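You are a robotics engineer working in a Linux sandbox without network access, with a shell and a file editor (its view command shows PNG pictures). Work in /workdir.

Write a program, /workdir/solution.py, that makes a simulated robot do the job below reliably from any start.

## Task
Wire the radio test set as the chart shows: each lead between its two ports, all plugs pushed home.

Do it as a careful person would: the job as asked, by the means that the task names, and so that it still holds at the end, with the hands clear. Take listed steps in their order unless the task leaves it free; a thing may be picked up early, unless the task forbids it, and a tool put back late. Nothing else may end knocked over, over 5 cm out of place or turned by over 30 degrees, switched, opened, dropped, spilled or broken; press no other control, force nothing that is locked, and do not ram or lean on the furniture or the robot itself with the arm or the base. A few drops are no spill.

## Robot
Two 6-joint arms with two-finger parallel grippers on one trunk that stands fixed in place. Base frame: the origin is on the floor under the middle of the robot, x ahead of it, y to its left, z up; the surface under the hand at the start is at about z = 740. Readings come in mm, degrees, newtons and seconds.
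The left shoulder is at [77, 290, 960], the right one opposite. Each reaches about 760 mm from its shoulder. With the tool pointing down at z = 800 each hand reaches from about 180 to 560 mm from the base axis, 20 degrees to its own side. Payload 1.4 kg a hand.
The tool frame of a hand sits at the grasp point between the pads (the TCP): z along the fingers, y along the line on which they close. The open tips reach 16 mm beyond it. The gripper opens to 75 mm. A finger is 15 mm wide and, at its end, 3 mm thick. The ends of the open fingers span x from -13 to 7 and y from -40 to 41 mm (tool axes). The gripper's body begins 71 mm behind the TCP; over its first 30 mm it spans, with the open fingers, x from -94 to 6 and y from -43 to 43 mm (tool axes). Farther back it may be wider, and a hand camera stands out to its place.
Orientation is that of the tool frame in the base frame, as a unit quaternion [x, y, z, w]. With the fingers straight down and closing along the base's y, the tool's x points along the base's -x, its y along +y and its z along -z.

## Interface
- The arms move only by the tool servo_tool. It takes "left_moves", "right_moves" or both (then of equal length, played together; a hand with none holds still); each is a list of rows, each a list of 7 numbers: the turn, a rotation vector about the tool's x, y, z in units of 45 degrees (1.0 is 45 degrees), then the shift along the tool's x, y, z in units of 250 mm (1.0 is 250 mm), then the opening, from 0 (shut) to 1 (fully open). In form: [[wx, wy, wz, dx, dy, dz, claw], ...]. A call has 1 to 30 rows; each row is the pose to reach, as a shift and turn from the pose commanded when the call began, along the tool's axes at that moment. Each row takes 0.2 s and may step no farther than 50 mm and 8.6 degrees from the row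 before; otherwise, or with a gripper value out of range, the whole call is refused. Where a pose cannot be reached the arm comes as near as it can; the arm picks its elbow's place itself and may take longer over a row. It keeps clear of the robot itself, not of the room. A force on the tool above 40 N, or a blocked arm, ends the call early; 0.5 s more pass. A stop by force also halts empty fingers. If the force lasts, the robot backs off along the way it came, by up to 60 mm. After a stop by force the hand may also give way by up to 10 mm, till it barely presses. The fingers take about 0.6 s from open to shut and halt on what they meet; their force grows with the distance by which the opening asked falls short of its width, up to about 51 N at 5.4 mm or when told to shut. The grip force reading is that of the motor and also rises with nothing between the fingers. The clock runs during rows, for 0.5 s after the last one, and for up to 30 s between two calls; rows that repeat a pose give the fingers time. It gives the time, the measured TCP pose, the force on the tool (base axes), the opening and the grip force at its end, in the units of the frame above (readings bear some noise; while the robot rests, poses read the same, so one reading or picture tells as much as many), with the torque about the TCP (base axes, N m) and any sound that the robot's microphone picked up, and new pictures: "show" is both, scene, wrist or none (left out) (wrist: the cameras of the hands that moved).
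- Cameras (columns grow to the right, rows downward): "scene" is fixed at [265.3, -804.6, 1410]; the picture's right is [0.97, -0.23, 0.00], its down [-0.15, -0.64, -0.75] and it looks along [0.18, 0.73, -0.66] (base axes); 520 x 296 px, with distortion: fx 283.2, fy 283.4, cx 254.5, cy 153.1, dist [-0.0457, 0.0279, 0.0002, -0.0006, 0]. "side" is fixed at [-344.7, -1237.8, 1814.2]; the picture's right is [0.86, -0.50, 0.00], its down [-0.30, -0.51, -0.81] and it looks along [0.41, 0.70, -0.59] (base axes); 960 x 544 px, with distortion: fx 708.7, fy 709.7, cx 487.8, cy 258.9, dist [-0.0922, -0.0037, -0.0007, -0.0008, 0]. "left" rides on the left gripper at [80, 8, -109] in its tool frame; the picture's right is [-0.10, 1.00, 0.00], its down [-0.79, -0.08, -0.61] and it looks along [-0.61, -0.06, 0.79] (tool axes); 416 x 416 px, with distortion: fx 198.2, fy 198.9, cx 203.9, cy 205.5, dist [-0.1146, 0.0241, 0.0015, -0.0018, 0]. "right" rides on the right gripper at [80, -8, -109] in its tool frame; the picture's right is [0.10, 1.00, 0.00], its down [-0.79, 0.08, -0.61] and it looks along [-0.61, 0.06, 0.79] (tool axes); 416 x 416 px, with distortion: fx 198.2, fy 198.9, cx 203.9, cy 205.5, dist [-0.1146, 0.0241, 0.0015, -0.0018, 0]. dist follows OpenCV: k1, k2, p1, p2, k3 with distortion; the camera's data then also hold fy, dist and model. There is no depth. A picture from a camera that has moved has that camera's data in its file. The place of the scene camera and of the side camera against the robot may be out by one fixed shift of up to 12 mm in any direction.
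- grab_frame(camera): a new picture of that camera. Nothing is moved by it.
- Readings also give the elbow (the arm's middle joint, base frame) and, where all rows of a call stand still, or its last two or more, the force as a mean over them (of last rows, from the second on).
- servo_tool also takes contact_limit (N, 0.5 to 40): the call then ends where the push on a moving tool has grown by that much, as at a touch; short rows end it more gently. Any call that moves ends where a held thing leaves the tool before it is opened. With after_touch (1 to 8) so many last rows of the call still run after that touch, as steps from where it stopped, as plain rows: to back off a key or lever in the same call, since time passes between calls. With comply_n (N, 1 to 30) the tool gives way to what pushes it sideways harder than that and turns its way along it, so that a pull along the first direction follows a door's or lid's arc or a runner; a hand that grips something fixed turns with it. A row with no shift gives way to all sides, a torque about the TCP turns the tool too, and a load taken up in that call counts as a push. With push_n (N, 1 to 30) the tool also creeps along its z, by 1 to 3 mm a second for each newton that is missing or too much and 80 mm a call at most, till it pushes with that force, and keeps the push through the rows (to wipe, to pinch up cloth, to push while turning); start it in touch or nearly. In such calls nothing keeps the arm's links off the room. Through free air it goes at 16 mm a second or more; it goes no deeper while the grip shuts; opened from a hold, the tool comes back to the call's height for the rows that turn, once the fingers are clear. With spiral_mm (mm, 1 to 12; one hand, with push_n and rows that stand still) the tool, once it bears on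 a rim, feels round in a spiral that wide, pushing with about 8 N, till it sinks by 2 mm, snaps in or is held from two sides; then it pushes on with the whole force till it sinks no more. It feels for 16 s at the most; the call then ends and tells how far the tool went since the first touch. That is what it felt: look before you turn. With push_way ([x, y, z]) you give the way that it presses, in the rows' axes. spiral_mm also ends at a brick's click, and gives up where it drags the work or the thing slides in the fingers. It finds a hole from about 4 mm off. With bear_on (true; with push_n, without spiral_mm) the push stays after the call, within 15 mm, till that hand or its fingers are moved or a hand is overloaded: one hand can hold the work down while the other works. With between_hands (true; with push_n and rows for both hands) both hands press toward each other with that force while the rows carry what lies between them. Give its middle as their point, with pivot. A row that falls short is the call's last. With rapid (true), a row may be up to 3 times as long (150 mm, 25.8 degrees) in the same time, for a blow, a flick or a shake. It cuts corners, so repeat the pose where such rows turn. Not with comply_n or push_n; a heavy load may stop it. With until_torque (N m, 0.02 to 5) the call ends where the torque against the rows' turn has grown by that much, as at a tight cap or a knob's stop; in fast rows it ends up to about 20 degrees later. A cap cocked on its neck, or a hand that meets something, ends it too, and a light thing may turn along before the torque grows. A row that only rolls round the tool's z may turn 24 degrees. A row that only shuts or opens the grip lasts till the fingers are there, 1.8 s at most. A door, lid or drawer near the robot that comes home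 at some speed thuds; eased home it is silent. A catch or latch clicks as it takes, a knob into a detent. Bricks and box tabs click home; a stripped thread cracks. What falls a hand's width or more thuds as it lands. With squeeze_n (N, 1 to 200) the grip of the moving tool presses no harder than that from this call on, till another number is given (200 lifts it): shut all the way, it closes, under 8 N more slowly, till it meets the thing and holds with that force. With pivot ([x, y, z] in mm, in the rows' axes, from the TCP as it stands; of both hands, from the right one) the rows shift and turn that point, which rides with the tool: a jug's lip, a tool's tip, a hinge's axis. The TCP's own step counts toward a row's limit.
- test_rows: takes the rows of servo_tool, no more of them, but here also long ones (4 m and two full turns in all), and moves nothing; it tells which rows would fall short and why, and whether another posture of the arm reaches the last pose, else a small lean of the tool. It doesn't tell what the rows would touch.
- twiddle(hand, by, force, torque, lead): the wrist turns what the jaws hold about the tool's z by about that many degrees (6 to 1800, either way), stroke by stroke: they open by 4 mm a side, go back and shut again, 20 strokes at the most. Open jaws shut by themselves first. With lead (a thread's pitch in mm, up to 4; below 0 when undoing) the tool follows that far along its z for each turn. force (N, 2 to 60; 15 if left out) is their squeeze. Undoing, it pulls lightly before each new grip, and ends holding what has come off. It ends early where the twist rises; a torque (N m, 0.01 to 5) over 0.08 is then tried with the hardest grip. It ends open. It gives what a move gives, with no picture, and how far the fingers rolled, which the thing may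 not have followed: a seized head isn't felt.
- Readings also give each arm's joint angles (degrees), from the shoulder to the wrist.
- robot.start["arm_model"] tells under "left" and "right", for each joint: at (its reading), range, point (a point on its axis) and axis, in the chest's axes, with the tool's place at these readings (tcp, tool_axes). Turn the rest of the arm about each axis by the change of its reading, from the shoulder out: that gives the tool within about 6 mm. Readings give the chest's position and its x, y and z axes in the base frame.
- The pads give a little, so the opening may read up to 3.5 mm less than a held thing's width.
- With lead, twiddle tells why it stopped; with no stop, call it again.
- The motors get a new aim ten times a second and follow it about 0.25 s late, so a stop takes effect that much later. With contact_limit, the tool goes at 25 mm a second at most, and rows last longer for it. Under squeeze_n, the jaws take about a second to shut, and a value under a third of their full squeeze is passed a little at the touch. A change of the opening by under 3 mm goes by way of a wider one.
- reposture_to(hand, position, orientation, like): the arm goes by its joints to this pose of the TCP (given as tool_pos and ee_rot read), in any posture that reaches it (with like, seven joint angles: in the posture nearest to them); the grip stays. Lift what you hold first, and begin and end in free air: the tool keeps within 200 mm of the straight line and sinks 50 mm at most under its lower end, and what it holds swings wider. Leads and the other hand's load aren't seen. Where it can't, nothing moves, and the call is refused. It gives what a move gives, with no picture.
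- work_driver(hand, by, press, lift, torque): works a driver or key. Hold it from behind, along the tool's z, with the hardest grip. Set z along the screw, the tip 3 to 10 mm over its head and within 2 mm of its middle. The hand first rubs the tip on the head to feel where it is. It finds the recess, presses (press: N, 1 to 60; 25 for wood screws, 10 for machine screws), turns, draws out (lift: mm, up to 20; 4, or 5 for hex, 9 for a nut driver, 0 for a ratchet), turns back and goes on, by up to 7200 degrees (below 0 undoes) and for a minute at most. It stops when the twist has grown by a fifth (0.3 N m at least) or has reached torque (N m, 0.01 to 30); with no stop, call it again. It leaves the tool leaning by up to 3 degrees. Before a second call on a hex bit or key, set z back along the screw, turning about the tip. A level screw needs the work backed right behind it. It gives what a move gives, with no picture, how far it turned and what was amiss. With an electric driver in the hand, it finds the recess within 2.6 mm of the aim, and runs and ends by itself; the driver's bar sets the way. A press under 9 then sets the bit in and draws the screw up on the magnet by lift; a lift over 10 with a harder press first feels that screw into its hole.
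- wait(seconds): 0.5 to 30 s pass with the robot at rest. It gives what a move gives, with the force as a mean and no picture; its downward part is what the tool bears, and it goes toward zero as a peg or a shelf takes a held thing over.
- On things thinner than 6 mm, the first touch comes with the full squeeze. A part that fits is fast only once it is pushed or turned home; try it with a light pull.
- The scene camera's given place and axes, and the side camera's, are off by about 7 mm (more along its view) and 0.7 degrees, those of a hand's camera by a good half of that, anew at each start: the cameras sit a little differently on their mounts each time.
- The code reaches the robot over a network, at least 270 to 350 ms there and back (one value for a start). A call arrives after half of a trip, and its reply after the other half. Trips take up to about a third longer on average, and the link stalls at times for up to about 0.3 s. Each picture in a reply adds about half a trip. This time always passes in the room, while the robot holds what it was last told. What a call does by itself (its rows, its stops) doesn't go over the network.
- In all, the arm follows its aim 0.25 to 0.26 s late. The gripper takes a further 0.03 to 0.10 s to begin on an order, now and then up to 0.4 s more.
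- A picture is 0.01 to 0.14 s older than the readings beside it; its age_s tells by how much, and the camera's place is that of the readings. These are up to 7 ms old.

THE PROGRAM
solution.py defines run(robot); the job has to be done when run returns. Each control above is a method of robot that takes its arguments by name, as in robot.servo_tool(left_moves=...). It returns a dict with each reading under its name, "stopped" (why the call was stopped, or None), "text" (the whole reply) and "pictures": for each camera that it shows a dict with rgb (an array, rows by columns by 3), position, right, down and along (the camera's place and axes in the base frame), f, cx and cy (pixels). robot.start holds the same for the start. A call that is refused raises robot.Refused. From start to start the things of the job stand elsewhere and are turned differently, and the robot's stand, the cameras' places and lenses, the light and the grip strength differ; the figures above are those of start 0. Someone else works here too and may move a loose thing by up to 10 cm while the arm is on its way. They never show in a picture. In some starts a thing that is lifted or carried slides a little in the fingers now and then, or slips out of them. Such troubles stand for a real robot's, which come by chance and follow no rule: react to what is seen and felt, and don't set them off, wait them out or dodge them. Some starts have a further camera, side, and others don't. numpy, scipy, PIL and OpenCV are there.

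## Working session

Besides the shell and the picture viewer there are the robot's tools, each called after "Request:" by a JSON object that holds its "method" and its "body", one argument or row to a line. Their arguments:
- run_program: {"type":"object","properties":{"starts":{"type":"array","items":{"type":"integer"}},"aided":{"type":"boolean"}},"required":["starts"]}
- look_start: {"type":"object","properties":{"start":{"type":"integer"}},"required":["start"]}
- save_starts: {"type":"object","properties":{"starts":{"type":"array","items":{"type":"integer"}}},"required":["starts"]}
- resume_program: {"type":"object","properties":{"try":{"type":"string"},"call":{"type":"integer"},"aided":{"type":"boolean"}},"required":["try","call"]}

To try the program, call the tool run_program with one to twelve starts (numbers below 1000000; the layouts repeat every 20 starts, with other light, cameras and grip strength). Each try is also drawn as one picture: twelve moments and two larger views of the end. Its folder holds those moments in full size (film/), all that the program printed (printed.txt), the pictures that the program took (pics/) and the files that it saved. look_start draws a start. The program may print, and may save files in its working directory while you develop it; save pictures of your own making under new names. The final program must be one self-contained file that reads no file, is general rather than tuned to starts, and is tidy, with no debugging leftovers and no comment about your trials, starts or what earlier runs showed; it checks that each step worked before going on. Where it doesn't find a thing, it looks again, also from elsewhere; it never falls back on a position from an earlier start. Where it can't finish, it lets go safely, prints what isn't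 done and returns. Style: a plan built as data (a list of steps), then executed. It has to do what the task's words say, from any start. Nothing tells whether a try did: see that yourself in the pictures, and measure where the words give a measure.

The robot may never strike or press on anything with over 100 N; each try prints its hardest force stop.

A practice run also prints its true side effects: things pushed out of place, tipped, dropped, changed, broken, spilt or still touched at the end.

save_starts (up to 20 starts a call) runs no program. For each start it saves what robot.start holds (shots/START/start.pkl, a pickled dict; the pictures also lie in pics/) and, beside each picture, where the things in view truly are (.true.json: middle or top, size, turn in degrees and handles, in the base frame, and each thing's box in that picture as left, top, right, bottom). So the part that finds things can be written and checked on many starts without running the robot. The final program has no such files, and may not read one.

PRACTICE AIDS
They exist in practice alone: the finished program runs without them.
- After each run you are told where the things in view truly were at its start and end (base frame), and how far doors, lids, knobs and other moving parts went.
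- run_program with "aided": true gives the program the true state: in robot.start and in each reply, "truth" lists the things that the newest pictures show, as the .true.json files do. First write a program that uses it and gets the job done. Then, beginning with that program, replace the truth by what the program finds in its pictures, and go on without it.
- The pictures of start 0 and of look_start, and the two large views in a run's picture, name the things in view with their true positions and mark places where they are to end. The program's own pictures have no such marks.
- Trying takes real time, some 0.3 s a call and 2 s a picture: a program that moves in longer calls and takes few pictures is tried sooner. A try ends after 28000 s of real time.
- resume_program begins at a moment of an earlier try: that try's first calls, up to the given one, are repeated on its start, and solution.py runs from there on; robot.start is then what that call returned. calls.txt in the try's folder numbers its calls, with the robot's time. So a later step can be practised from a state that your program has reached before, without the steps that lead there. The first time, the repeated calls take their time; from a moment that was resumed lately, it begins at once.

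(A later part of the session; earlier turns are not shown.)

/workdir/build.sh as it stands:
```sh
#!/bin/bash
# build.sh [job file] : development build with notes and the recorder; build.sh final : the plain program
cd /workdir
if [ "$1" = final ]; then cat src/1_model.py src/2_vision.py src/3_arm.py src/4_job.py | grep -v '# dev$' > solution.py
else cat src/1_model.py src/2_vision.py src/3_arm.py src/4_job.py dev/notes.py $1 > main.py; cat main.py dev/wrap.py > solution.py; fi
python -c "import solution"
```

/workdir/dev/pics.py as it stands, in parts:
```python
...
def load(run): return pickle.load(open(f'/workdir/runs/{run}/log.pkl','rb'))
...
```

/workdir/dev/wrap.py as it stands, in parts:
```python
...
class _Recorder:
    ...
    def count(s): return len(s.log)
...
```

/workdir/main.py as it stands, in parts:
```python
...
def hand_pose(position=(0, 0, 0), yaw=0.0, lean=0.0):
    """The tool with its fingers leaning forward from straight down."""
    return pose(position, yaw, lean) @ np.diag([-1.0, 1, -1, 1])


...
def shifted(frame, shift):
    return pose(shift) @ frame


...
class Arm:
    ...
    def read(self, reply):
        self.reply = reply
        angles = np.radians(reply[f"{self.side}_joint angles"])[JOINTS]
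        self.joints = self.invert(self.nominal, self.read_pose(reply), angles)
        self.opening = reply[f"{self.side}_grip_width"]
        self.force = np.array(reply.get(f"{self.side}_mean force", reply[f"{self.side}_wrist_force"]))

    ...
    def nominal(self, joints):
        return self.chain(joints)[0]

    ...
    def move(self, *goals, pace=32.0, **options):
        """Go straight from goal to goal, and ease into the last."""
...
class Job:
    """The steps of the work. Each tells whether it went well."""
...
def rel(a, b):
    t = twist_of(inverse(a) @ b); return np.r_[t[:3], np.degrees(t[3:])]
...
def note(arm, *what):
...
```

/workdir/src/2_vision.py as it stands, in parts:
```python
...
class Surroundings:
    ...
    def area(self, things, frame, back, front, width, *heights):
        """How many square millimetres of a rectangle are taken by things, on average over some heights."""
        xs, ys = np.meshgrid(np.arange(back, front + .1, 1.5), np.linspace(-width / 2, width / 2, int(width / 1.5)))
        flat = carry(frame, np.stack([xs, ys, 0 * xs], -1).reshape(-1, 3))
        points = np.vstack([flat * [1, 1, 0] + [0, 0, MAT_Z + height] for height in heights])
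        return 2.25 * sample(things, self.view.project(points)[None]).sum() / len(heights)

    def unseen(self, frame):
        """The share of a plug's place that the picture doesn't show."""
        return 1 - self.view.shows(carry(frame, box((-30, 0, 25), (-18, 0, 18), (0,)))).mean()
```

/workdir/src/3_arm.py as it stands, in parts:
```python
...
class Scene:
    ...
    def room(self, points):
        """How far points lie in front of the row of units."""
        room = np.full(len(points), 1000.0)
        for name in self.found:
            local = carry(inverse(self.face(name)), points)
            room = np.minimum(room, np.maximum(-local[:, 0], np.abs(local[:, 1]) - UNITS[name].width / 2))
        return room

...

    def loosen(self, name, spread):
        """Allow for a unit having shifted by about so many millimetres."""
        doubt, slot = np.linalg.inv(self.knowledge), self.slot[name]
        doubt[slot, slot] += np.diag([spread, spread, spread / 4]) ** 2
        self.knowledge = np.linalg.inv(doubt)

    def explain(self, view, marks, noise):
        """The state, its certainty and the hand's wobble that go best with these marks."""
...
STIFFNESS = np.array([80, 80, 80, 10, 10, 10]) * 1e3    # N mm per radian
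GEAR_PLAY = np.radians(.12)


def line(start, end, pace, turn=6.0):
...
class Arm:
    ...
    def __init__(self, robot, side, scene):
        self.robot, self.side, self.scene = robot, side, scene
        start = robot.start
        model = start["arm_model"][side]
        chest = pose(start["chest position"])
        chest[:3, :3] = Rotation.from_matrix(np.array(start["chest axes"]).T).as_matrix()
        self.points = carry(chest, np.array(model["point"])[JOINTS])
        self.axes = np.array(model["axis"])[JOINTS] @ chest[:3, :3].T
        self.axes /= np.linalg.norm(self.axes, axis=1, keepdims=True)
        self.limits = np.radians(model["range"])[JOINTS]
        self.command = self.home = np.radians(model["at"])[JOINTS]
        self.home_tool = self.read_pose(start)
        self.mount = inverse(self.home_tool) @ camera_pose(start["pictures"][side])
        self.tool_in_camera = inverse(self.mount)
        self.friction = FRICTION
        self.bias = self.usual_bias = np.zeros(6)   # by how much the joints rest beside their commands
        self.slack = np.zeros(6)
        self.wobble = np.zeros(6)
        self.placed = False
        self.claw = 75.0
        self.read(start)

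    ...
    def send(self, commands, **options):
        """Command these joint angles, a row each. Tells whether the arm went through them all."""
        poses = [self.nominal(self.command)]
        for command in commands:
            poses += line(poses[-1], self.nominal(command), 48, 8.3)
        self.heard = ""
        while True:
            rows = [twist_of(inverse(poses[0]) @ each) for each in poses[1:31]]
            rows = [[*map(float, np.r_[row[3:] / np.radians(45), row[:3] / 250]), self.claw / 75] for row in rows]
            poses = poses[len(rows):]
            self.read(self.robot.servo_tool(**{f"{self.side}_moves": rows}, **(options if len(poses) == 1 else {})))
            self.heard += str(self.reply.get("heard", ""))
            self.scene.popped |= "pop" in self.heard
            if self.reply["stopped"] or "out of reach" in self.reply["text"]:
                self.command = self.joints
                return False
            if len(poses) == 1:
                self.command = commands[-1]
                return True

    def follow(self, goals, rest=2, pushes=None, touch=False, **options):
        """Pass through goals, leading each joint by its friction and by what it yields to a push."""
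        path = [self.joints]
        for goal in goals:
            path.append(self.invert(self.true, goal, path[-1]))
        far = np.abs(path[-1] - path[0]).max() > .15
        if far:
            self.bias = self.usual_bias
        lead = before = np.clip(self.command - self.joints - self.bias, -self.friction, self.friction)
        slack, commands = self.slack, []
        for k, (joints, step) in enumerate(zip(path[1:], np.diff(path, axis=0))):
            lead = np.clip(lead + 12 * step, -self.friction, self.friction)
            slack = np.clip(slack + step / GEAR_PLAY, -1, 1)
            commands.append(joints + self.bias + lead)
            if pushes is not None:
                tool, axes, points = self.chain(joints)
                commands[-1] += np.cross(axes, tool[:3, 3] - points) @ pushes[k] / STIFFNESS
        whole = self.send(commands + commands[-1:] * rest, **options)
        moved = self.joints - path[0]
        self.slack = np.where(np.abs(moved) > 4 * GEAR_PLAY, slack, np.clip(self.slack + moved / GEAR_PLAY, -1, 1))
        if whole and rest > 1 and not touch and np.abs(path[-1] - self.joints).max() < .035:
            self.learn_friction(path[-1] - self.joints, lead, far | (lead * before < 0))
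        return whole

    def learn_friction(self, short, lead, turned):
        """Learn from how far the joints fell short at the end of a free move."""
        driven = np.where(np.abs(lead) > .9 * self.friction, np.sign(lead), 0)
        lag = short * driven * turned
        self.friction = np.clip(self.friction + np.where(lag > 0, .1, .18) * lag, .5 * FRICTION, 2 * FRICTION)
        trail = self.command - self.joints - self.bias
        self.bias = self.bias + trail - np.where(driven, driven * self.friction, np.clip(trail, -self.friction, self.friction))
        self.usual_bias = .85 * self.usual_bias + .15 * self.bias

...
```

```bash
cd /workdir; sed -n 291,560p src/4_job.py; cat dev/notes.py dev/wrap.py
```

```text
        view = arm.look()
        seen, fit = fit_plug(view, colour, plug, (2, 8, 1.5, 8, 2, 3), 10)
        note(arm, "hover", len(view.agreeing), round(float(fit), 2), rel(plug, seen))  # dev
        if fit < .25:
            return None
        goal = (level(seen) if fit > .4 else plug) @ grip.hand
        arm.settle(shifted(goal, (0, 0, 15)), FINGERTIP, (3, 1.5, 4), 12)
        for depth in (-.3, -1, -1.7):
            arm.creep(shifted(goal, (0, 0, depth)), FINGERTIP, touch=True)
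            along, left, up = arm.miss(goal, FINGERTIP)
            note(arm, "down", np.r_[along, left, up])  # dev
            if (abs(along) < 3.5 and abs(left) < 3 and up < 1.2) or up > 6:
                break
        if up < 3:
            arm.grip(0)
            note(arm, "shut", arm.opening)  # dev
            if max(grip.width - 5, .8) < arm.opening < grip.width + .8:
                along, _, up = arm.miss(goal, FINGERTIP)
                return inverse(grip.hand) @ pose((-along, 0, -up))
        self.let_go(arm, grip.width + 10)
        return None

    def let_go(self, arm, opening=JAW):
        arm.grip(opening)
        arm.move(shifted(arm.tool @ pose((0, 0, -22)), (0, 0, 28)), pace=14, rest=0)

    def lay_down(self, arm, hand, lift, opening=JAW):
        """Carry what is held to where the hand has this pose, and leave it there."""
        arm.move(shifted(arm.tool, (0, 0, lift)), shifted(hand, (0, 0, 7)), shifted(hand, (0, 0, 1)), pace=10, touch=True)
        self.let_go(arm, opening)

    # -- plugging in

    @staticmethod
    def in_hand(view, colour, held):
        """The plug's pose in the tool's frame as a picture shows it."""
        view.sort_colours(.4)
        roll = pose(roll=30 if SHAPES[colour] is HEX and view.opening < 13.4 else 0)
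        guess = view.pose @ view.arm.tool_in_camera @ held
        plug, fit = fit_plug(view, colour, guess @ roll, (.5, .7, 2.5, 3, 1, 1), 5, True)
        swung, better = max((fit_plug(view, colour, guess @ pose(pitch=pitch) @ roll, (.5, .7, 1.5, 3, 4, 1), 3, True)
                             for pitch in (-12, 12, 24)), key=lambda each: each[1])
        note(view.arm, "in hand", round(float(fit), 2), rel(guess, plug)[[2, 4]], round(float(better), 2), rel(guess, swung)[[2, 4]], "pitch %.0f" % np.degrees(np.arcsin(guess[2, 0])))  # dev
        if better > max(fit + .03, .45) and abs(twist_of(inverse(guess @ roll) @ swung)[4]) > np.radians(8):
            plug, fit = swung, better
        _, _, up, _, pitch, _ = twist_of(inverse(guess) @ plug @ inverse(roll))
        return held @ nudge((0, 0, up, 0, pitch, 0)) if fit > .33 else held

    def plug_in(self, arm, colour, port, held):
        """Bring the held plug to its port, feel for the hole and push it home."""
        shape = SHAPES[colour]

        def goal(depth, left=0.0, up=0.0, tilt=shape.tilt):
            """The hand's pose with the plug's tip so far inside the port."""
            return self.scene.port(port) @ pose((depth, left, up), 0, tilt) @ pose((-shape.tip, 0, 0)) @ inverse(held)

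        def tip():
            return carry(inverse(self.scene.port(port)) @ arm.tool @ held, (shape.tip, 0, 0))

        back = np.clip(50 - self.scene.room(arm.tool[None, :3, 3])[0], 0, 15) + 15 * (tip()[0] > -35)
        lifted = shifted(arm.tool @ held @ pose((-back, 0, 0)) @ inverse(held), (0, 0, 12))
        high = shifted(lifted, (-back / 2, 0, max(0, MAT_Z + 64 - lifted[2, 3])))
        if not arm.move(lifted, high, *self.route(high, goal(-32, 0, 22)), goal(-14, 0, 5), pace=22, show="wrist"):
            if arm.opening < 9 or not arm.move(*self.route(arm.tool, goal(-14, 0, 5)), pace=12, show="wrist"):
                return False
        for left, up in AIMS:
            if arm.opening < 9:
                return False
            view = arm.look()
            held = self.in_hand(view, colour, held)
            note(arm, "standoff", view.agreeing.count(port[0]), tip())  # dev
            if self.clearance(goal(shape.tip - shape.shoulder, tilt=0)) < -2:
                return False
            arm.settle(goal(-4, left, up), carry(held, (shape.tip, 0, 0)), (2.5, .7, 1.5), 4)
            note(arm, "ready", tip())  # dev
            # Pressed on the face above the port, the tip slides down with the soft wrist till the hole takes it.
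            arm.follow([goal(depth, left, up) for depth in np.arange(-3, 7.6 + up, 1.5)], touch=True)
            depth, left, up = tip()
            note(arm, "probe", tip())  # dev
            if up > -4.5 and self.push_home(arm, lambda depth, tilt: goal(depth, left, up, tilt), shape, depth, shape.tilt):
                return True
            depth, left, up = tip()
            held = held @ pose((np.clip(.5 - depth, -2, 3), 0, 0))
            arm.move(goal(-6, left, up), goal(-14, 0, 5), pace=4, show="wrist")
        return False

    def push_home(self, arm, goal, shape, depth, tilt):
        """Level the plug under a light push, then push till it is heard to snap in."""
        way = (goal(0, -6) @ inverse(WORK))[:3, 0]
        home = shape.tip - shape.shoulder + 1
        rows = [(goal(depth + 1, tilt * share), 5) for share in (.75, .5, .25, 0)]
        for force in PUSHES:
            rows += [(goal(home, 0), force * share) for share in (.45, .65, .85, 1, 1, 1, 1, .7, .35, .1, 0)]
            arm.follow([hand for hand, _ in rows], pushes=[way * push for _, push in rows], touch=True, rest=1)
            note(arm, "push", arm.heard, rel(goal(home, 0) @ inverse(WORK), arm.tool @ inverse(WORK)))  # dev
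            if "snap" in arm.heard:
                return True
            if arm.opening < 9 or gap(arm.tool, goal(home, 0)) > 10:
                break
            rows = []
        return False

    def connect(self, colour, port):
        """Get one plug of a lead into its port, moving it clear of other things first if need be."""
        tried = Counter()
        for _ in range(GRASPS):
            around = self.locate(colour, port)
            choice = around and self.choose_grip(
                around, colour, port, lambda grip: 40 * tried[grip.name] + 25 * tried["moves"] * (not grip.final))
            if choice is None:
                return False
            cost, arm, grip, place = choice
            note(arm, "grip", arm.side, grip.name, round(grip.cost), round(cost), "work", round(grips(around)[0].cost), place is not None and brief(place))  # dev
            held = self.take(arm, colour, around.plug, grip)
            tried[grip.name] += held is None or not grip.final
            if held is None:
                continue
            self.loose[colour] = [plug for plug in self.loose[colour] if plug is not around.plug]
            if grip.final and self.plug_in(arm, colour, port, held):
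                self.scene.plugged.add(port)
                self.let_go(arm)
                return True
            if arm.opening < .8:
                place = level(arm.tool)
                self.let_go(arm)
            elif grip.final:
                place = level(self.scene.port(port) @ pose((-70, 0, 0)))
                self.lay_down(arm, place @ WORK, 0)
            else:
                tried["moves"] += 1
                self.lay_down(arm, place @ grip.hand, 7, grip.width + 10)
            self.loose[colour].append(place)
        return False

    # -- checking the work

    def seated(self, view, colour, port):
        """How far a view shows a plug to stand out beyond its seat, or None if it shows none there."""
        seat = self.seat(colour, port)
        guesses = [seat @ pose((-out, 0, 0), roll=roll) for out in (0, 5) for roll in (0, 30)]
        plug, fit = max((fit_plug(view, colour, guess, (5, .7, .7, 10, 2, 2), 4) for guess in guesses),
                        key=lambda each: each[1])
        out, left, up = -carry(inverse(seat), plug[:3, 3])
        note(view.arm, "seat", colour, port, round(float(fit), 2), np.r_[out, left, up])  # dev
        return out if fit > .4 and abs(left) < 4 else None

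    def open_port(self, view, port):
        name, label = port
        hole = (0, UNITS[name].offset(label), PORT_HEIGHT)
        return any(np.allclose(point, hole) for _, point, _ in find_marks(view, name, self.scene.face(name), 3))

    def inspect(self):
        """Look at each plug in its port. One that stands out is pushed in; one that is gone is to be done anew."""
        scene = self.scene
        popped, scene.popped = scene.popped, False
        due = {port: colour for colour, ports in CHART.items() for port in ports if port in scene.plugged}
        standing, gone = {}, []
        groups = [(name, unit.ports[k:k + 3]) for name, unit in UNITS.items() for k in range(0, len(unit.ports), 3)]
        for name, labels in sorted(groups, key=lambda group: scene.port((group[0], group[1][1]))[1, 3]):
            ports = [(name, label) for label in labels if (name, label) in due]
            for shift in ((-42, 0, 0), (-70, 45, 0), (-70, -45, 0)):
                view = ports and self.look_down(carry(scene.port((name, labels[1])), shift))
                for port in list(ports) if view else ():
                    out = self.seated(view, due[port], port)
                    if self.open_port(view, port):
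                        gone.append(port)
                    elif out is not None:
                        standing[port] = out
                    else:
                        continue
                    ports.remove(port)
            gone += ports if popped else []
        scene.plugged -= set(gone)
        unexplained = popped and not gone
        for port in sorted(standing, key=standing.get, reverse=True):
            if standing[port] > 3.5 or unexplained:
                unexplained &= not self.press(due[port], port, standing[port])
        return not gone

    def press(self, colour, port, out):
        """Take a plug where it sticks in its port and push. Tells whether it snapped in."""
        shape, seat, snapped = SHAPES[colour], self.seat(colour, port), False
        home = shape.tip - shape.shoulder
        for arm in self.arms_at(colour, port)[:1]:
            arm.claw = JAW
            self.travel(arm, hover(seat @ pose((-out, 0, 0)) @ WORK), show="wrist")
            arm.look()

            def goal(depth, tilt):
                return self.seat(colour, port) @ pose((depth - home, 0, 0), 0, tilt) @ WORK

            arm.settle(shifted(goal(home - out, 0), (0, 0, 15)), FINGERTIP, (3, 1.5, 4), 12)
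            arm.settle(goal(home - out, 0), FINGERTIP, (2, 1.2, 1.5))
            arm.grip(0)
            snapped = arm.opening > 9 and self.push_home(arm, goal, shape, home - out, 0)
            self.let_go(arm)
        return snapped

    # -- the plan

    def overhang(self, colour, plug):
        """How nearly a lead, once it is plugged in, will hang over a plug."""
        a, b = (self.scene.port(port)[:2, 3] for port in CHART[colour])
        angle = np.linspace(0, np.pi, 30)[:, None]
        bow = (a + b) / 2 + (a - b) / 2 * np.cos(angle) + np.abs(np.sin(angle)) ** .7 * (-140, 0)
        return np.exp(-(np.linalg.norm(bow - plug[:2, 3], axis=1).min() / 35) ** 2)

    def open_ports(self):
        return [(colour, port) for colour, ports in CHART.items() for port in ports if port not in self.scene.plugged]

    def wiring_plan(self):
        """The steps for the open ports, in the order in which the leads are least in each other's way."""
        leads = list(dict(self.open_ports()))
        trouble = {(first, later): self.crowding[first, later] + sum(self.overhang(first, plug) for plug in self.loose[later])
                   for first, later in permutations(leads, 2)}
        steps = []
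        for colour in min(permutations(leads), key=lambda order: sum(map(trouble.get, combinations(order, 2)))):
            ports = CHART[colour]
            if len(self.loose[colour]) == 2:    # begin with the end that drags the other one least astray
                outward = [sign * (self.scene.port(port)[1, 3] - self.pick_out(colour, port)[1, 3])
                           for sign, port in zip((1, -1), ports)]
                first = np.argmin(outward) if min(outward) > -40 else np.argmax(outward)
                ports = ports[first], ports[1 - first]
            steps += [("connect", colour, port) for port in ports if port not in self.scene.plugged]
        return steps + [("inspect",)]

    def execute(self, plan):
        """Carry out the steps, and give those that failed."""
        failed = []
        for step in plan:
            note(None, "==", *step)  # dev
            if not getattr(self, step[0])(*step[1:]):
                note(None, "FAILED", *step)  # dev
                failed.append(step)
        return failed

    def release(self, side):
        """Leave whatever a hand still holds on the mat."""
        arm = self.arms[side]
        if arm.claw == 0:
            self.lay_down(arm, shifted(arm.tool, (-40, 0, MAT_Z + 20 - arm.tool[2, 3])), 0)
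        return arm.opening > 9


SURVEY = [("survey", "left"), ("survey", "right")]
WITHDRAW = [("release", "left"), ("release", "right"), ("park", "left"), ("park", "right")]


def run(robot):
    job = Job(robot)
    try:
        job.execute(job.execute(SURVEY))
        if len(job.scene.found) == len(UNITS):
            job.execute([("take_stock",)])
            for _ in range(ROUNDS):
                job.execute(job.wiring_plan())
                if not job.open_ports() and not job.scene.popped:
                    break
    except robot.Refused as refusal:
        print("The robot refused a move:", refusal)
    for step in job.execute(WITHDRAW):
        print("Not done:", *step)
    for colour, (unit, label) in job.open_ports():
        print(f"Not done: the {colour} lead is not in the {unit}'s port {label}.")
    if not job.open_ports():
        print("All six leads are plugged in.")

# ---- development only: notes
np.set_printoptions(precision=1, suppress=True, linewidth=250, legacy="1.25")
NOTES = []
def rel(a, b):
    t = twist_of(inverse(a) @ b); return np.r_[t[:3], np.degrees(t[3:])]
def brief(p):
    return (round(p[0, 3]), round(p[1, 3]), round(heading(p)))
def note(arm, *what):
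    text = " ".join(map(str, what))
    if arm is not None:
        r = arm.reply
        near = [(x['name'][:3], *map(int, x['centre']), int(x['yaw'] + 90), x.get('tilt')) for x in r.get('truth', []) if 'plug' in x['name']
                and np.linalg.norm(np.array(x['centre']) - arm.tool[:3, 3]) < 45]
        text = f"{getattr(arm.robot, 'count', lambda: 0)()} {r['clock']:.0f}s {arm.side[0]} {text} f{arm.force.round()} {(r.get('stopped') or '')[:70]} {near or ''}"
    NOTES.append(" ".join(text.split()).replace("[ ", "["))
    if SHOW: print(NOTES[-1])
    else:
        with open("notes.txt", "a") as f: f.write(NOTES[-1] + "\n")
SHOW = False


# ---- development only: record every call
import pickle as _pickle, time as _time
_run = run
class _Recorder:
    def __init__(s, robot):
        s.robot, s.start, s.Refused, s.log = robot, robot.start, robot.Refused, []
    def count(s): return len(s.log)
    def __getattr__(s, name):
        def call(**kw):
            t=_time.time()
            try: r = getattr(s.robot, name)(**kw)
            except s.Refused as e:
                s.log.append((name, kw, ('refused', str(e)),0)); raise
            s.log.append((name, kw, r,_time.time()-t)); return r
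        return call
def run(robot):
    rec = _Recorder(robot); t=_time.time()
    try: open('main.py','w').write(open('solution.py').read().split('# ---- development only: '+'record')[0])
    except Exception as e: print(e)
    try: _run(rec)
    finally:
        _pickle.dump((dict(robot.start), rec.log), open('log.pkl', 'wb'))
        print('calls',len(rec.log),'pics',sum(len(e[2].get('pictures',())) for e in rec.log if isinstance(e[2],dict)),'real',round(_time.time()-t),'in calls',round(sum(e[3] for e in rec.log)))
```

```bash
cd /workdir; rm -f runs/015_*/views.pkl.tmp; cp -r src v/src_v3; cat > dev/t_repost.py <<'EOF'

def run(robot):
    job = Job(robot); arm = job.arms["left"]
    def show(tag, goal=None):
        print(tag, round(arm.reply["clock"],1), "cmd-joints", np.degrees(arm.command - arm.joints).round(2).tolist(), "miss", None if goal is None else rel(goal, arm.tool), "f", arm.force.round(), str(arm.reply["stopped"])[:60])
    A, B, C = hand_pose((330, 330, 850), 0, 10), hand_pose((380, 60, 900), 20, 45), hand_pose((300, 330, 700), 0, 0)
    def tour(tag):
        for g in (A, B, A):
            arm.move(g, touch=True); show(tag, g)
    def anchor(tag):
        p = arm.nominal(arm.command)
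        like = list(map(float, arm.reply["left_joint angles"]))
        try:
            r = robot.reposture_to(hand="left", position=p[:3,3].tolist(), orientation=Rotation.from_matrix(p[:3,:3]).as_quat().tolist(), like=like)
            print(r["text"][:300].replace("\n"," | ")); arm.read(r); show(tag)
        except robot.Refused as e: print("refused", e)
    tour("fresh")
    anchor("anchored")
    tour("after")
    arm.move(C, pace=15); show("stop")
    arm.move(shifted(arm.tool, (0,0,40)), touch=True); show("up")
    tour("lost")
    anchor("anchored")
    tour("after")
    arm.move(hand_pose((340, 330, 720), 0, 70), pace=15); show("stop")
    arm.move(shifted(arm.tool, (0,0,25)), touch=True); show("up")
    anchor("anchored low")
    tour("after")
EOF
./build.sh dev/t_repost.py
```

```text
(no output)
```

Request:
{"method": "run_program", "body": {
  "starts": [0],
  "aided": true
}}

```text
start 0: the program ran to its end; ended at 52 s after 22 calls; force stops 2, the hardest at 50 N; side effects: none; picture: runs/016_start0/film.png
truly, at the start (base frame, mm): yellow lead middle [325.0, 143.0, 743.0]; yellow plug middle [438.0, 184.0, 747.0], turned -91.0 degrees; yellow plug middle [436.0, 98.0, 747.0], turned -91.0 degrees; red lead middle [289.0, 27.0, 743.0]; red plug middle [402.0, 60.0, 747.0], turned -96.0 degrees; red plug middle [394.0, -26.0, 747.0], turned -96.0 degrees; blue lead middle [265.0, 261.0, 743.0]; blue plug middle [381.0, 282.0, 747.0], turned -101.0 degrees; blue plug middle [364.0, 197.0, 747.0], turned -101.0 degrees; orange lead middle [299.0, -471.0, 743.0]; orange plug middle [369.0, -376.0, 747.0], turned -58.0 degrees; orange plug middle [415.0, -450.0, 747.0], turned -58.0 degrees; white lead middle [312.0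, -217.0, 743.0]; white plug middle [417.0, -164.0, 747.0], turned -85.0 degrees; white plug middle [425.0, -250.0, 747.0], turned -85.0 degrees; black lead middle [374.0, -224.0, 744.0]
truly, at the end (base frame, mm): yellow lead middle [325.0, 143.0, 743.0]; yellow plug middle [438.0, 184.0, 747.0], turned -91.0 degrees; yellow plug middle [436.0, 98.0, 747.0], turned -91.0 degrees; red lead middle [289.0, 27.0, 743.0]; red plug middle [402.0, 60.0, 747.0], turned -96.0 degrees; red plug middle [394.0, -26.0, 747.0], turned -96.0 degrees; blue lead middle [265.0, 261.0, 743.0]; blue plug middle [381.0, 282.0, 747.0], turned -101.0 degrees; blue plug middle [364.0, 197.0, 747.0], turned -101.0 degrees; orange lead middle [299.0, -471.0, 743.0]; orange plug middle [369.0, -376.0, 747.0], turned -58.0 degrees; orange plug middle [415.0, -450.0, 747.0], turned -58.0 degrees; white lead middle [312.0, -217.0, 743.0]; white plug middle [417.0, -164.0, 747.0], turned -85.0 degrees; white plug middle [425.0, -250.0, 747.0], turned -85.0 degrees; black lead middle [374.0, -224.0, 744.0]
elbow: [119.9, 305.9, 1221
anchored 11.2 cmd-joints [-0.18, 0.79, -1.07, 0.78, -0.52, -0.67] miss None f [-3. -0. -1.] None
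after 12.7 cmd-joints [-0.37, -0.79, -1.01, 0.47, -0.58, -0.72] miss [ 1.6 -0.8  0.   0.1  0.2 -0.2] f [-0. -0. -1.] None
after 16.2 cmd-joints [0.31, 0.93, -0.78, 0.1, 1.05, 0.34] miss [ 1.8  2.7  0.6 -0.4  0.8  0.2] f [-2.  3. -1.] None
after 19.7 cmd-joints [-0.3, 0.77, -1.18, 0.81, -0.65, -0.56] miss [ 3.3 -1.   1.8 -0.1  0.6  0.1] f [-2. -1. -0.] None
stop 22.9 cmd-joints [0.0, 0.0, 0.0, 0.0, 0.0, 0.0] miss None f [ 2. -2.  4.] stopped in row 11 (left hand): the force on the tool passed 
up 25.0 cmd-joints [-0.01, -0.71, -1.99, 1.78, 0.12, -0.01] miss None f [-0. -1. -2.] None
lost 27.0 cmd-joints [0.04, -0.01, -2.37, 1.74, -0.22, -0.11] miss [ 5.   0.5  1.2  0.2 -0.3  0.1] f [ 0. -0. -2.] None
lost 30.6 cmd-joints [-0.13, 1.7, -2.49, 1.83, 0.77, 0.45] miss [ 4.9  3.4 -0.   0.3  0.3  0.1] f [-1.  3. -1.] None
lost 34.1 cmd-joints [-0.19, 1.6, -2.31, 1.65, -0.45, -0.35] miss [ 5.5 -1.1  2.1  0.   0.   0.2] f [-2. -1. -0.] None
clock: 35.4 | left_tool_pos: [329.5, 329.5, 848.2] | left_ee_rot: [0.001, 0.997, -0.002, 0.081] | left_wrist_force: [-3.9, -0.2, 0.3] | left_ft_torque: [0.03, -0.05, 0.02] | left_grip_width: 75.0 | left_grip_force: 0.0 | left_joint angles: [-6.0, 8.4, 0.0, 126.1, 36.3, 88.8, -6.1] | left_elbow: [118.0, 305.9, 1221.
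anchored 35.4 cmd-joints [-0.21, 0.99, -1.12, 0.96, -0.47, -0.37] miss None f [-4. -0.  0.] None
after 36.8 cmd-joints [-0.28, 0.81, -1.17, 0.82, -0.37, -0.01] miss [ 3.1 -1.   1.7  0.3  0.5 -0. ] f [-2. -1. -1.] None
after 40.3 cmd-joints [0.33, 0.79, -0.86, 0.69, 0.93, 0.64] miss [ 1.5  1.6  1.7 -0.2  0.6  0.2] f [-1.  3. -1.] None
after 43.8 cmd-joints [-0.5, 0.71, -0.97, 0.79, -0.77, -0.63] miss [ 2.1 -1.5  1.6 -0.2  0.5  0.2] f [-2. -1. -0.] None
stop 46.7 cmd-joints [0.0, 0.0, 0.0, 0.0, 0.0, 0.0] miss None f [-1.  0. -3.] stopped in row 10 (left hand): the force on the tool passed 
up 48.6 cmd-joints [0.12, -1.7, 1.6, -0.27, -0.11, 0.0] miss None f [ 2.  0. -2.] None
refused it found no way there; nothing moved
after 50.1 cmd-joints [0.0, 0.0, 0.0, 0.0, 0.0, 0.0] miss [ 26.1  -2.2  83.7   0.5 -39.5  -0.5] f [ 2.  1. -2.] None
after 51.1 cmd-joints [0.0, 0.0, 0.0, 0.0, 0.0, 0.0] miss [ 72.7 272.6 121.   15.   -4.4  12.9] f [ 1. -0. -3.] None
after 52.2 cmd-joints [0.0, 0.0, 0.0, 0.0, 0.0, 0.0] miss [ 26.   -2.2  83.6   0.5 -39.5  -0.5] f [ 2.  0. -4.] None
calls 22 pics 0 real 48 in calls 47
```

```bash
cd /workdir; python - <<'EOF'
import pickle
s,log=pickle.load(open('runs/016_start0/log.pkl','rb'))
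for i,(n,kw,r,t) in enumerate(log):
    if i>=15:
        if isinstance(r,dict): print(i,n,len(kw.get('left_moves',[])),r['left_tool_pos'],r['left_joint angles'],r['stopped'], '|', [l for l in r['text'].split('\n') if not l.startswith(('left_','right_','clock','chest'))])
        else: print(i,n,kw,r)
print(s['arm_model']['left']['range'])
EOF
```

```text
15 servo_tool 13 [329.2, 328.8, 847.5] [-5.8, 8.7, 0.0, 125.8, 36.5, 89.1, -5.8] None | ["left joints allow a turn about the tool's z of: [110.0, -130.0]", 'stops so far: 1, the hardest at 50 N']
16 servo_tool 15 [317.3, 327.2, 742.0] [-10.4, 36.6, 0.0, 174.0, -80.1, 81.7, -6.1] stopped in row 10 (left hand): the force on the tool passed its limit at 40 N (the readings are from after the stop); the commanded pose is now the measured one | ['left hand out of reach, approached as far as the arm can: row 9 (row 9: joint 3, 4 at its end (1 is at the shoulder); short by 7.0 mm and 3.0 degrees)', "left joints allow a turn about the tool's z of: [40.0, -60.0]", 'stops so far: 2, the hardest at 50 N', 'stopped in row 10 (left hand): the force on the tool passed its limit at 40 N (the readings are from after the stop); the commanded pose is now the measured one']
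17 servo_tool 5 [318.5, 328.3, 763.2] [-10.5, 21.0, 0.0, 174.1, -63.7, 81.8, -6.1] None | ["left joints allow a turn about the tool's z of: [0.0, -10.0]", 'stops so far: 2, the hardest at 50 N']
18 reposture_to {'hand': 'left', 'position': [313.01629625778935, 326.41243861344583, 766.9063360019231], 'orientation': [-0.0033949889121256778, 0.9080913103351678, -0.005779011177230204, 0.41871857992434264], 'like': [-10.5, 21.0, 0.0, 174.1, -63.7, 81.8, -6.1]} ('refused', 'it found no way there; nothing moved')
19 servo_tool 11 [318.3, 328.3, 763.0] [-10.5, 21.0, 0.0, 174.1, -63.6, 81.8, -6.1] None | ["left hand out of reach, approached as far as the arm can: row 1 (row 1: the arm would meet the robot's body; short by 20.0 mm and 5.0 degrees)", "left joints allow a turn about the tool's z of: [0.0, -10.0]", 'stops so far: 2, the hardest at 50 N']
20 servo_tool 14 [318.3, 328.3, 763.0] [-10.5, 21.0, 0.0, 174.1, -63.6, 81.8, -6.1] None | ["left hand out of reach, approached as far as the arm can: row 1 (row 1: the arm would meet the robot's body; short by 35.0 mm and 3.0 degrees)", "left joints allow a turn about the tool's z of: [0.0, -10.0]", 'stops so far: 2, the hardest at 50 N']
21 servo_tool 11 [318.3, 328.3, 763.1] [-10.5, 21.0, 0.0, 174.1, -63.6, 81.8, -6.1] None | ["left hand out of reach, approached as far as the arm can: row 1 (row 1: the arm would meet the robot's body; short by 20.0 mm and 5.0 degrees)", "left joints allow a turn about the tool's z of: [0.0, -10.0]", 'stops so far: 2, the hardest at 50 N']
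[[-148.0, 173.0], [-88.0, 118.0], [0.0, 0.0], [2.0, 175.0], [-88.0, 88.0], [2.0, 178.0], [-118.0, 118.0]]
```

```bash
cd /workdir; python - <<'EOF'
import re
def sub(path, pairs):
    s = open(path).read()
    for a, b in pairs:
        assert s.count(a) == 1, (path, s.count(a), a[:70])
        s = s.replace(a, b)
    open(path, 'w').write(s)

sub('src/3_arm.py', [
('''    def loosen(self, name, spread):
        """Allow for a unit having shifted by about so many millimetres."""
        doubt, slot = np.linalg.inv(self.knowledge), self.slot[name]
        doubt[slot, slot] += np.diag([spread, spread, spread / 4]) ** 2
        self.knowledge = np.linalg.inv(doubt)

''', ''),
('''        self.placed = False
        self.claw = 75.0
''', '''        self.placed = False     # whether the lettering has told where the hand truly is
        self.adrift = False     # whether a stop has left the commanded pose uncertain
        self.claw = 75.0
        self.heard = ""
'''),
('''                self.command = self.joints
                return False
''', '''                self.command, self.adrift = self.joints, True
                note(self, "STOP", self.reply["text"].split("out of reach")[-1][:120] if "out of reach" in self.reply["text"] else "")  # dev
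                return False
'''),
('''    def follow(self, goals, rest=2, pushes=None, touch=False, **options):
        """Pass through goals, leading each joint by its friction and by what it yields to a push."""
        path = [self.joints]
''', '''    def anchor(self):
        """Command the present pose outright, since rows count from the commanded one."""
        command = self.joints + self.usual_bias
        goal = self.nominal(command)
        try:
            self.read(self.robot.reposture_to(hand=self.side, position=goal[:3, 3].tolist(),
                                              orientation=Rotation.from_matrix(goal[:3, :3]).as_quat().tolist(),
                                              like=list(self.reply[f"{self.side}_joint angles"])))
        except self.robot.Refused:
            note(self, "ANCHOR refused")  # dev
            return
        self.command, self.bias, self.adrift = command, self.usual_bias, bool(self.reply["stopped"])

    def follow(self, goals, rest=2, pushes=None, touch=False, **options):
        """Pass through goals, leading each joint by its friction and by what it yields to a push."""
        if self.adrift:
            self.anchor()
        path = [self.joints]
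'''),
('''        if whole and rest > 1 and not touch and np.abs(path[-1] - self.joints).max() < .035:''',
 '''        if rest > 1 and not (touch or self.adrift) and np.abs(path[-1] - self.joints).max() < .035:'''),
('''        self.bias = self.bias + trail - np.where(driven, driven * self.friction, np.clip(trail, -self.friction, self.friction))
''', '''        explained = np.where(driven, driven * self.friction, np.clip(trail, -self.friction, self.friction))
        self.bias = np.clip(self.bias + trail - explained, -MOST_BIAS, MOST_BIAS)
'''),
('''GEAR_PLAY = np.radians(.12)
''', '''GEAR_PLAY = np.radians(.12)
MOST_BIAS = np.radians(1.2)
'''),
])

sub('src/2_vision.py', [
('''    def unseen(self, frame):
''', '''    def hung(self, frame, back, front, width):
        """The same for the leads that hang from ports, at the height to which they sag there."""
        height = np.interp(self.view.arm.scene.room(frame[None, :3, 3])[0], (40, 110, 140), (30, 12, 8))
        return self.area(self.hanging, frame, back, front, width, height - 6, height + 6)

    def unseen(self, frame):
'''),
])
EOF
cat > dev/t_repost.py <<'EOF'

def run(robot):
    job = Job(robot); arm = job.arms["left"]
    def show(tag, goal=None):
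        print(tag, round(arm.reply["clock"],1), arm.adrift, "cmd-joints", np.degrees(arm.command - arm.joints).round(2).tolist(), "miss", None if goal is None else rel(goal, arm.tool), "f", arm.force.round(), arm.reply["left_tool_pos"], str(arm.reply["stopped"])[:60])
    A, B, C = hand_pose((380, 330, 850), 0, 10), hand_pose((380, 60, 900), 20, 45), hand_pose((340, 330, 700), 0, 0)
    def tour(tag):
        for g in (B, A):
            arm.move(g, touch=True); show(tag, g)
    arm.move(A); tour("fresh")
    arm.move(C, pace=15); show("stop")
    arm.anchor(); show("anchored")
    arm.move(shifted(arm.tool, (0,0,40)), touch=True); show("up")
    tour("after")
    arm.move(hand_pose((400, 330, 780), 0, 48), hand_pose((400, 330, 700), 0, 48), pace=15); show("stop")
    arm.anchor(); show("anchored")
    arm.move(shifted(arm.tool, (0,0,25)), touch=True); show("up")
    tour("after")
EOF
./build.sh dev/t_repost.py
```

```text
(no output)
```

Request:
{"method": "run_program", "body": {
  "starts": [0],
  "aided": true
}}

```text
start 0: the program ran to its end; ended at 38 s after 13 calls; force stops 2, the hardest at 44 N; side effects: none; picture: runs/017_start0/film.png
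truly, at the start (base frame, mm): yellow lead middle [325.0, 143.0, 743.0]; yellow plug middle [438.0, 184.0, 747.0], turned -91.0 degrees; yellow plug middle [436.0, 98.0, 747.0], turned -91.0 degrees; red lead middle [289.0, 27.0, 743.0]; red plug middle [402.0, 60.0, 747.0], turned -96.0 degrees; red plug middle [394.0, -26.0, 747.0], turned -96.0 degrees; blue lead middle [265.0, 261.0, 743.0]; blue plug middle [381.0, 282.0, 747.0], turned -101.0 degrees; blue plug middle [364.0, 197.0, 747.0], turned -101.0 degrees; orange lead middle [299.0, -471.0, 743.0]; orange plug middle [369.0, -376.0, 747.0], turned -58.0 degrees; orange plug middle [415.0, -450.0, 747.0], turned -58.0 degrees; white lead middle [312.0, -217.0, 743.0]; white plug middle [417.0, -164.0, 747.0], turned -85.0 degrees; white plug middle [425.0, -250.0, 747.0], turned -85.0 degrees; black lead middle [374.0, -224.0, 744.0]
truly, at the end (base frame, mm): yellow lead middle [325.0, 143.0, 743.0]; yellow plug middle [438.0, 184.0, 747.0], turned -91.0 degrees; yellow plug middle [436.0, 98.0, 747.0], turned -91.0 degrees; red lead middle [289.0, 27.0, 743.0]; red plug middle [402.0, 60.0, 747.0], turned -96.0 degrees; red plug middle [394.0, -26.0, 747.0], turned -96.0 degrees; blue lead middle [264.0, 261.0, 743.0]; blue plug middle [379.0, 281.0, 747.0], turned -101.0 degrees; blue plug middle [364.0, 197.0, 747.0], turned -101.0 degrees; orange lead middle [299.0, -471.0, 743.0]; orange plug middle [369.0, -376.0, 747.0], turned -58.0 degrees; orange plug middle [415.0, -450.0, 747.0], turned -58.0 degrees; white lead middle [312.0, -217.0, 743.0]; white plug middle [417.0, -164.0, 747.0], turned -85.0 degrees; white plug middle [425.0, -250.0, 747.0], turned -85.0 degrees; black lead middle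 [374.0, -224.0, 744.0]
fresh 6.6 False cmd-joints [0.22, 0.76, -0.84, 0.68, 0.73, 0.52] miss [ 2.   1.6  1.8 -0.3  0.5  0.3] f [-1.  3. -1.] [380.4, 59.0, 898.3] None
fresh 10.2 False cmd-joints [-0.24, 0.9, -1.29, 0.92, -0.68, -0.41] miss [ 3.6 -0.7  2.1 -0.2  0.6  0.2] f [-3. -0. -0.] [377.9, 329.7, 846.2] None
stop 13.4 True cmd-joints [0.0, 0.0, 0.0, 0.0, 0.0, 0.0] miss None f [1. 1. 4.] [351.0, 328.5, 757.8] stopped in row 12 (left hand): the force on the tool passed 
anchored 14.5 False cmd-joints [0.1, 0.07, -0.07, -0.04, 0.25, 0.08] miss None f [0. 0. 2.] [350.9, 328.3, 758.1] None
up 16.6 False cmd-joints [0.17, -1.18, -0.87, 0.34, 0.28, 0.06] miss None f [-0. -0. -2.] [347.9, 328.9, 797.0] None
after 20.3 False cmd-joints [0.28, 0.71, -0.51, 0.13, 0.9, 0.49] miss [ 1.1  2.1  1.4 -0.5  0.5  0.4] f [-2.  3. -0.] [380.5, 59.6, 899.2] None
after 23.8 False cmd-joints [-0.43, 0.9, -1.05, 0.8, -0.71, -0.71] miss [ 2.3 -1.8  1.4 -0.2  0.4  0.1] f [-3. -1. -0.] [379.0, 328.6, 847.1] None
stop 27.2 True cmd-joints [0.0, 0.0, 0.0, 0.0, 0.0, 0.0] miss None f [-1. -1. -2.] [393.5, 329.8, 741.1] stopped in row 12 (left hand): the force on the tool passed 
anchored 28.3 False cmd-joints [0.04, 0.06, -0.07, -0.0, 0.04, 0.02] miss None f [-0. -1.  1.] [393.5, 329.9, 741.2] None
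up 30.2 False cmd-joints [-0.08, -1.0, 0.09, 1.29, -0.03, -0.08] miss None f [ 1. -0. -2.] [393.2, 329.7, 766.1] None
after 33.9 False cmd-joints [0.34, 1.0, -1.12, 0.81, 0.79, 0.82] miss [ 1.7  2.6  1.7 -0.2  0.4  0.4] f [-2.  3. -0.] [380.1, 60.0, 898.6] None
after 37.4 False cmd-joints [-0.19, 1.14, -0.95, 0.43, -0.45, -0.61] miss [ 2.6 -1.2 -0.3 -0.   0.4 -0. ] f [-3. -1. -0.] [378.5, 329.2, 848.8] None
calls 13 pics 0 real 35 in calls 34
```

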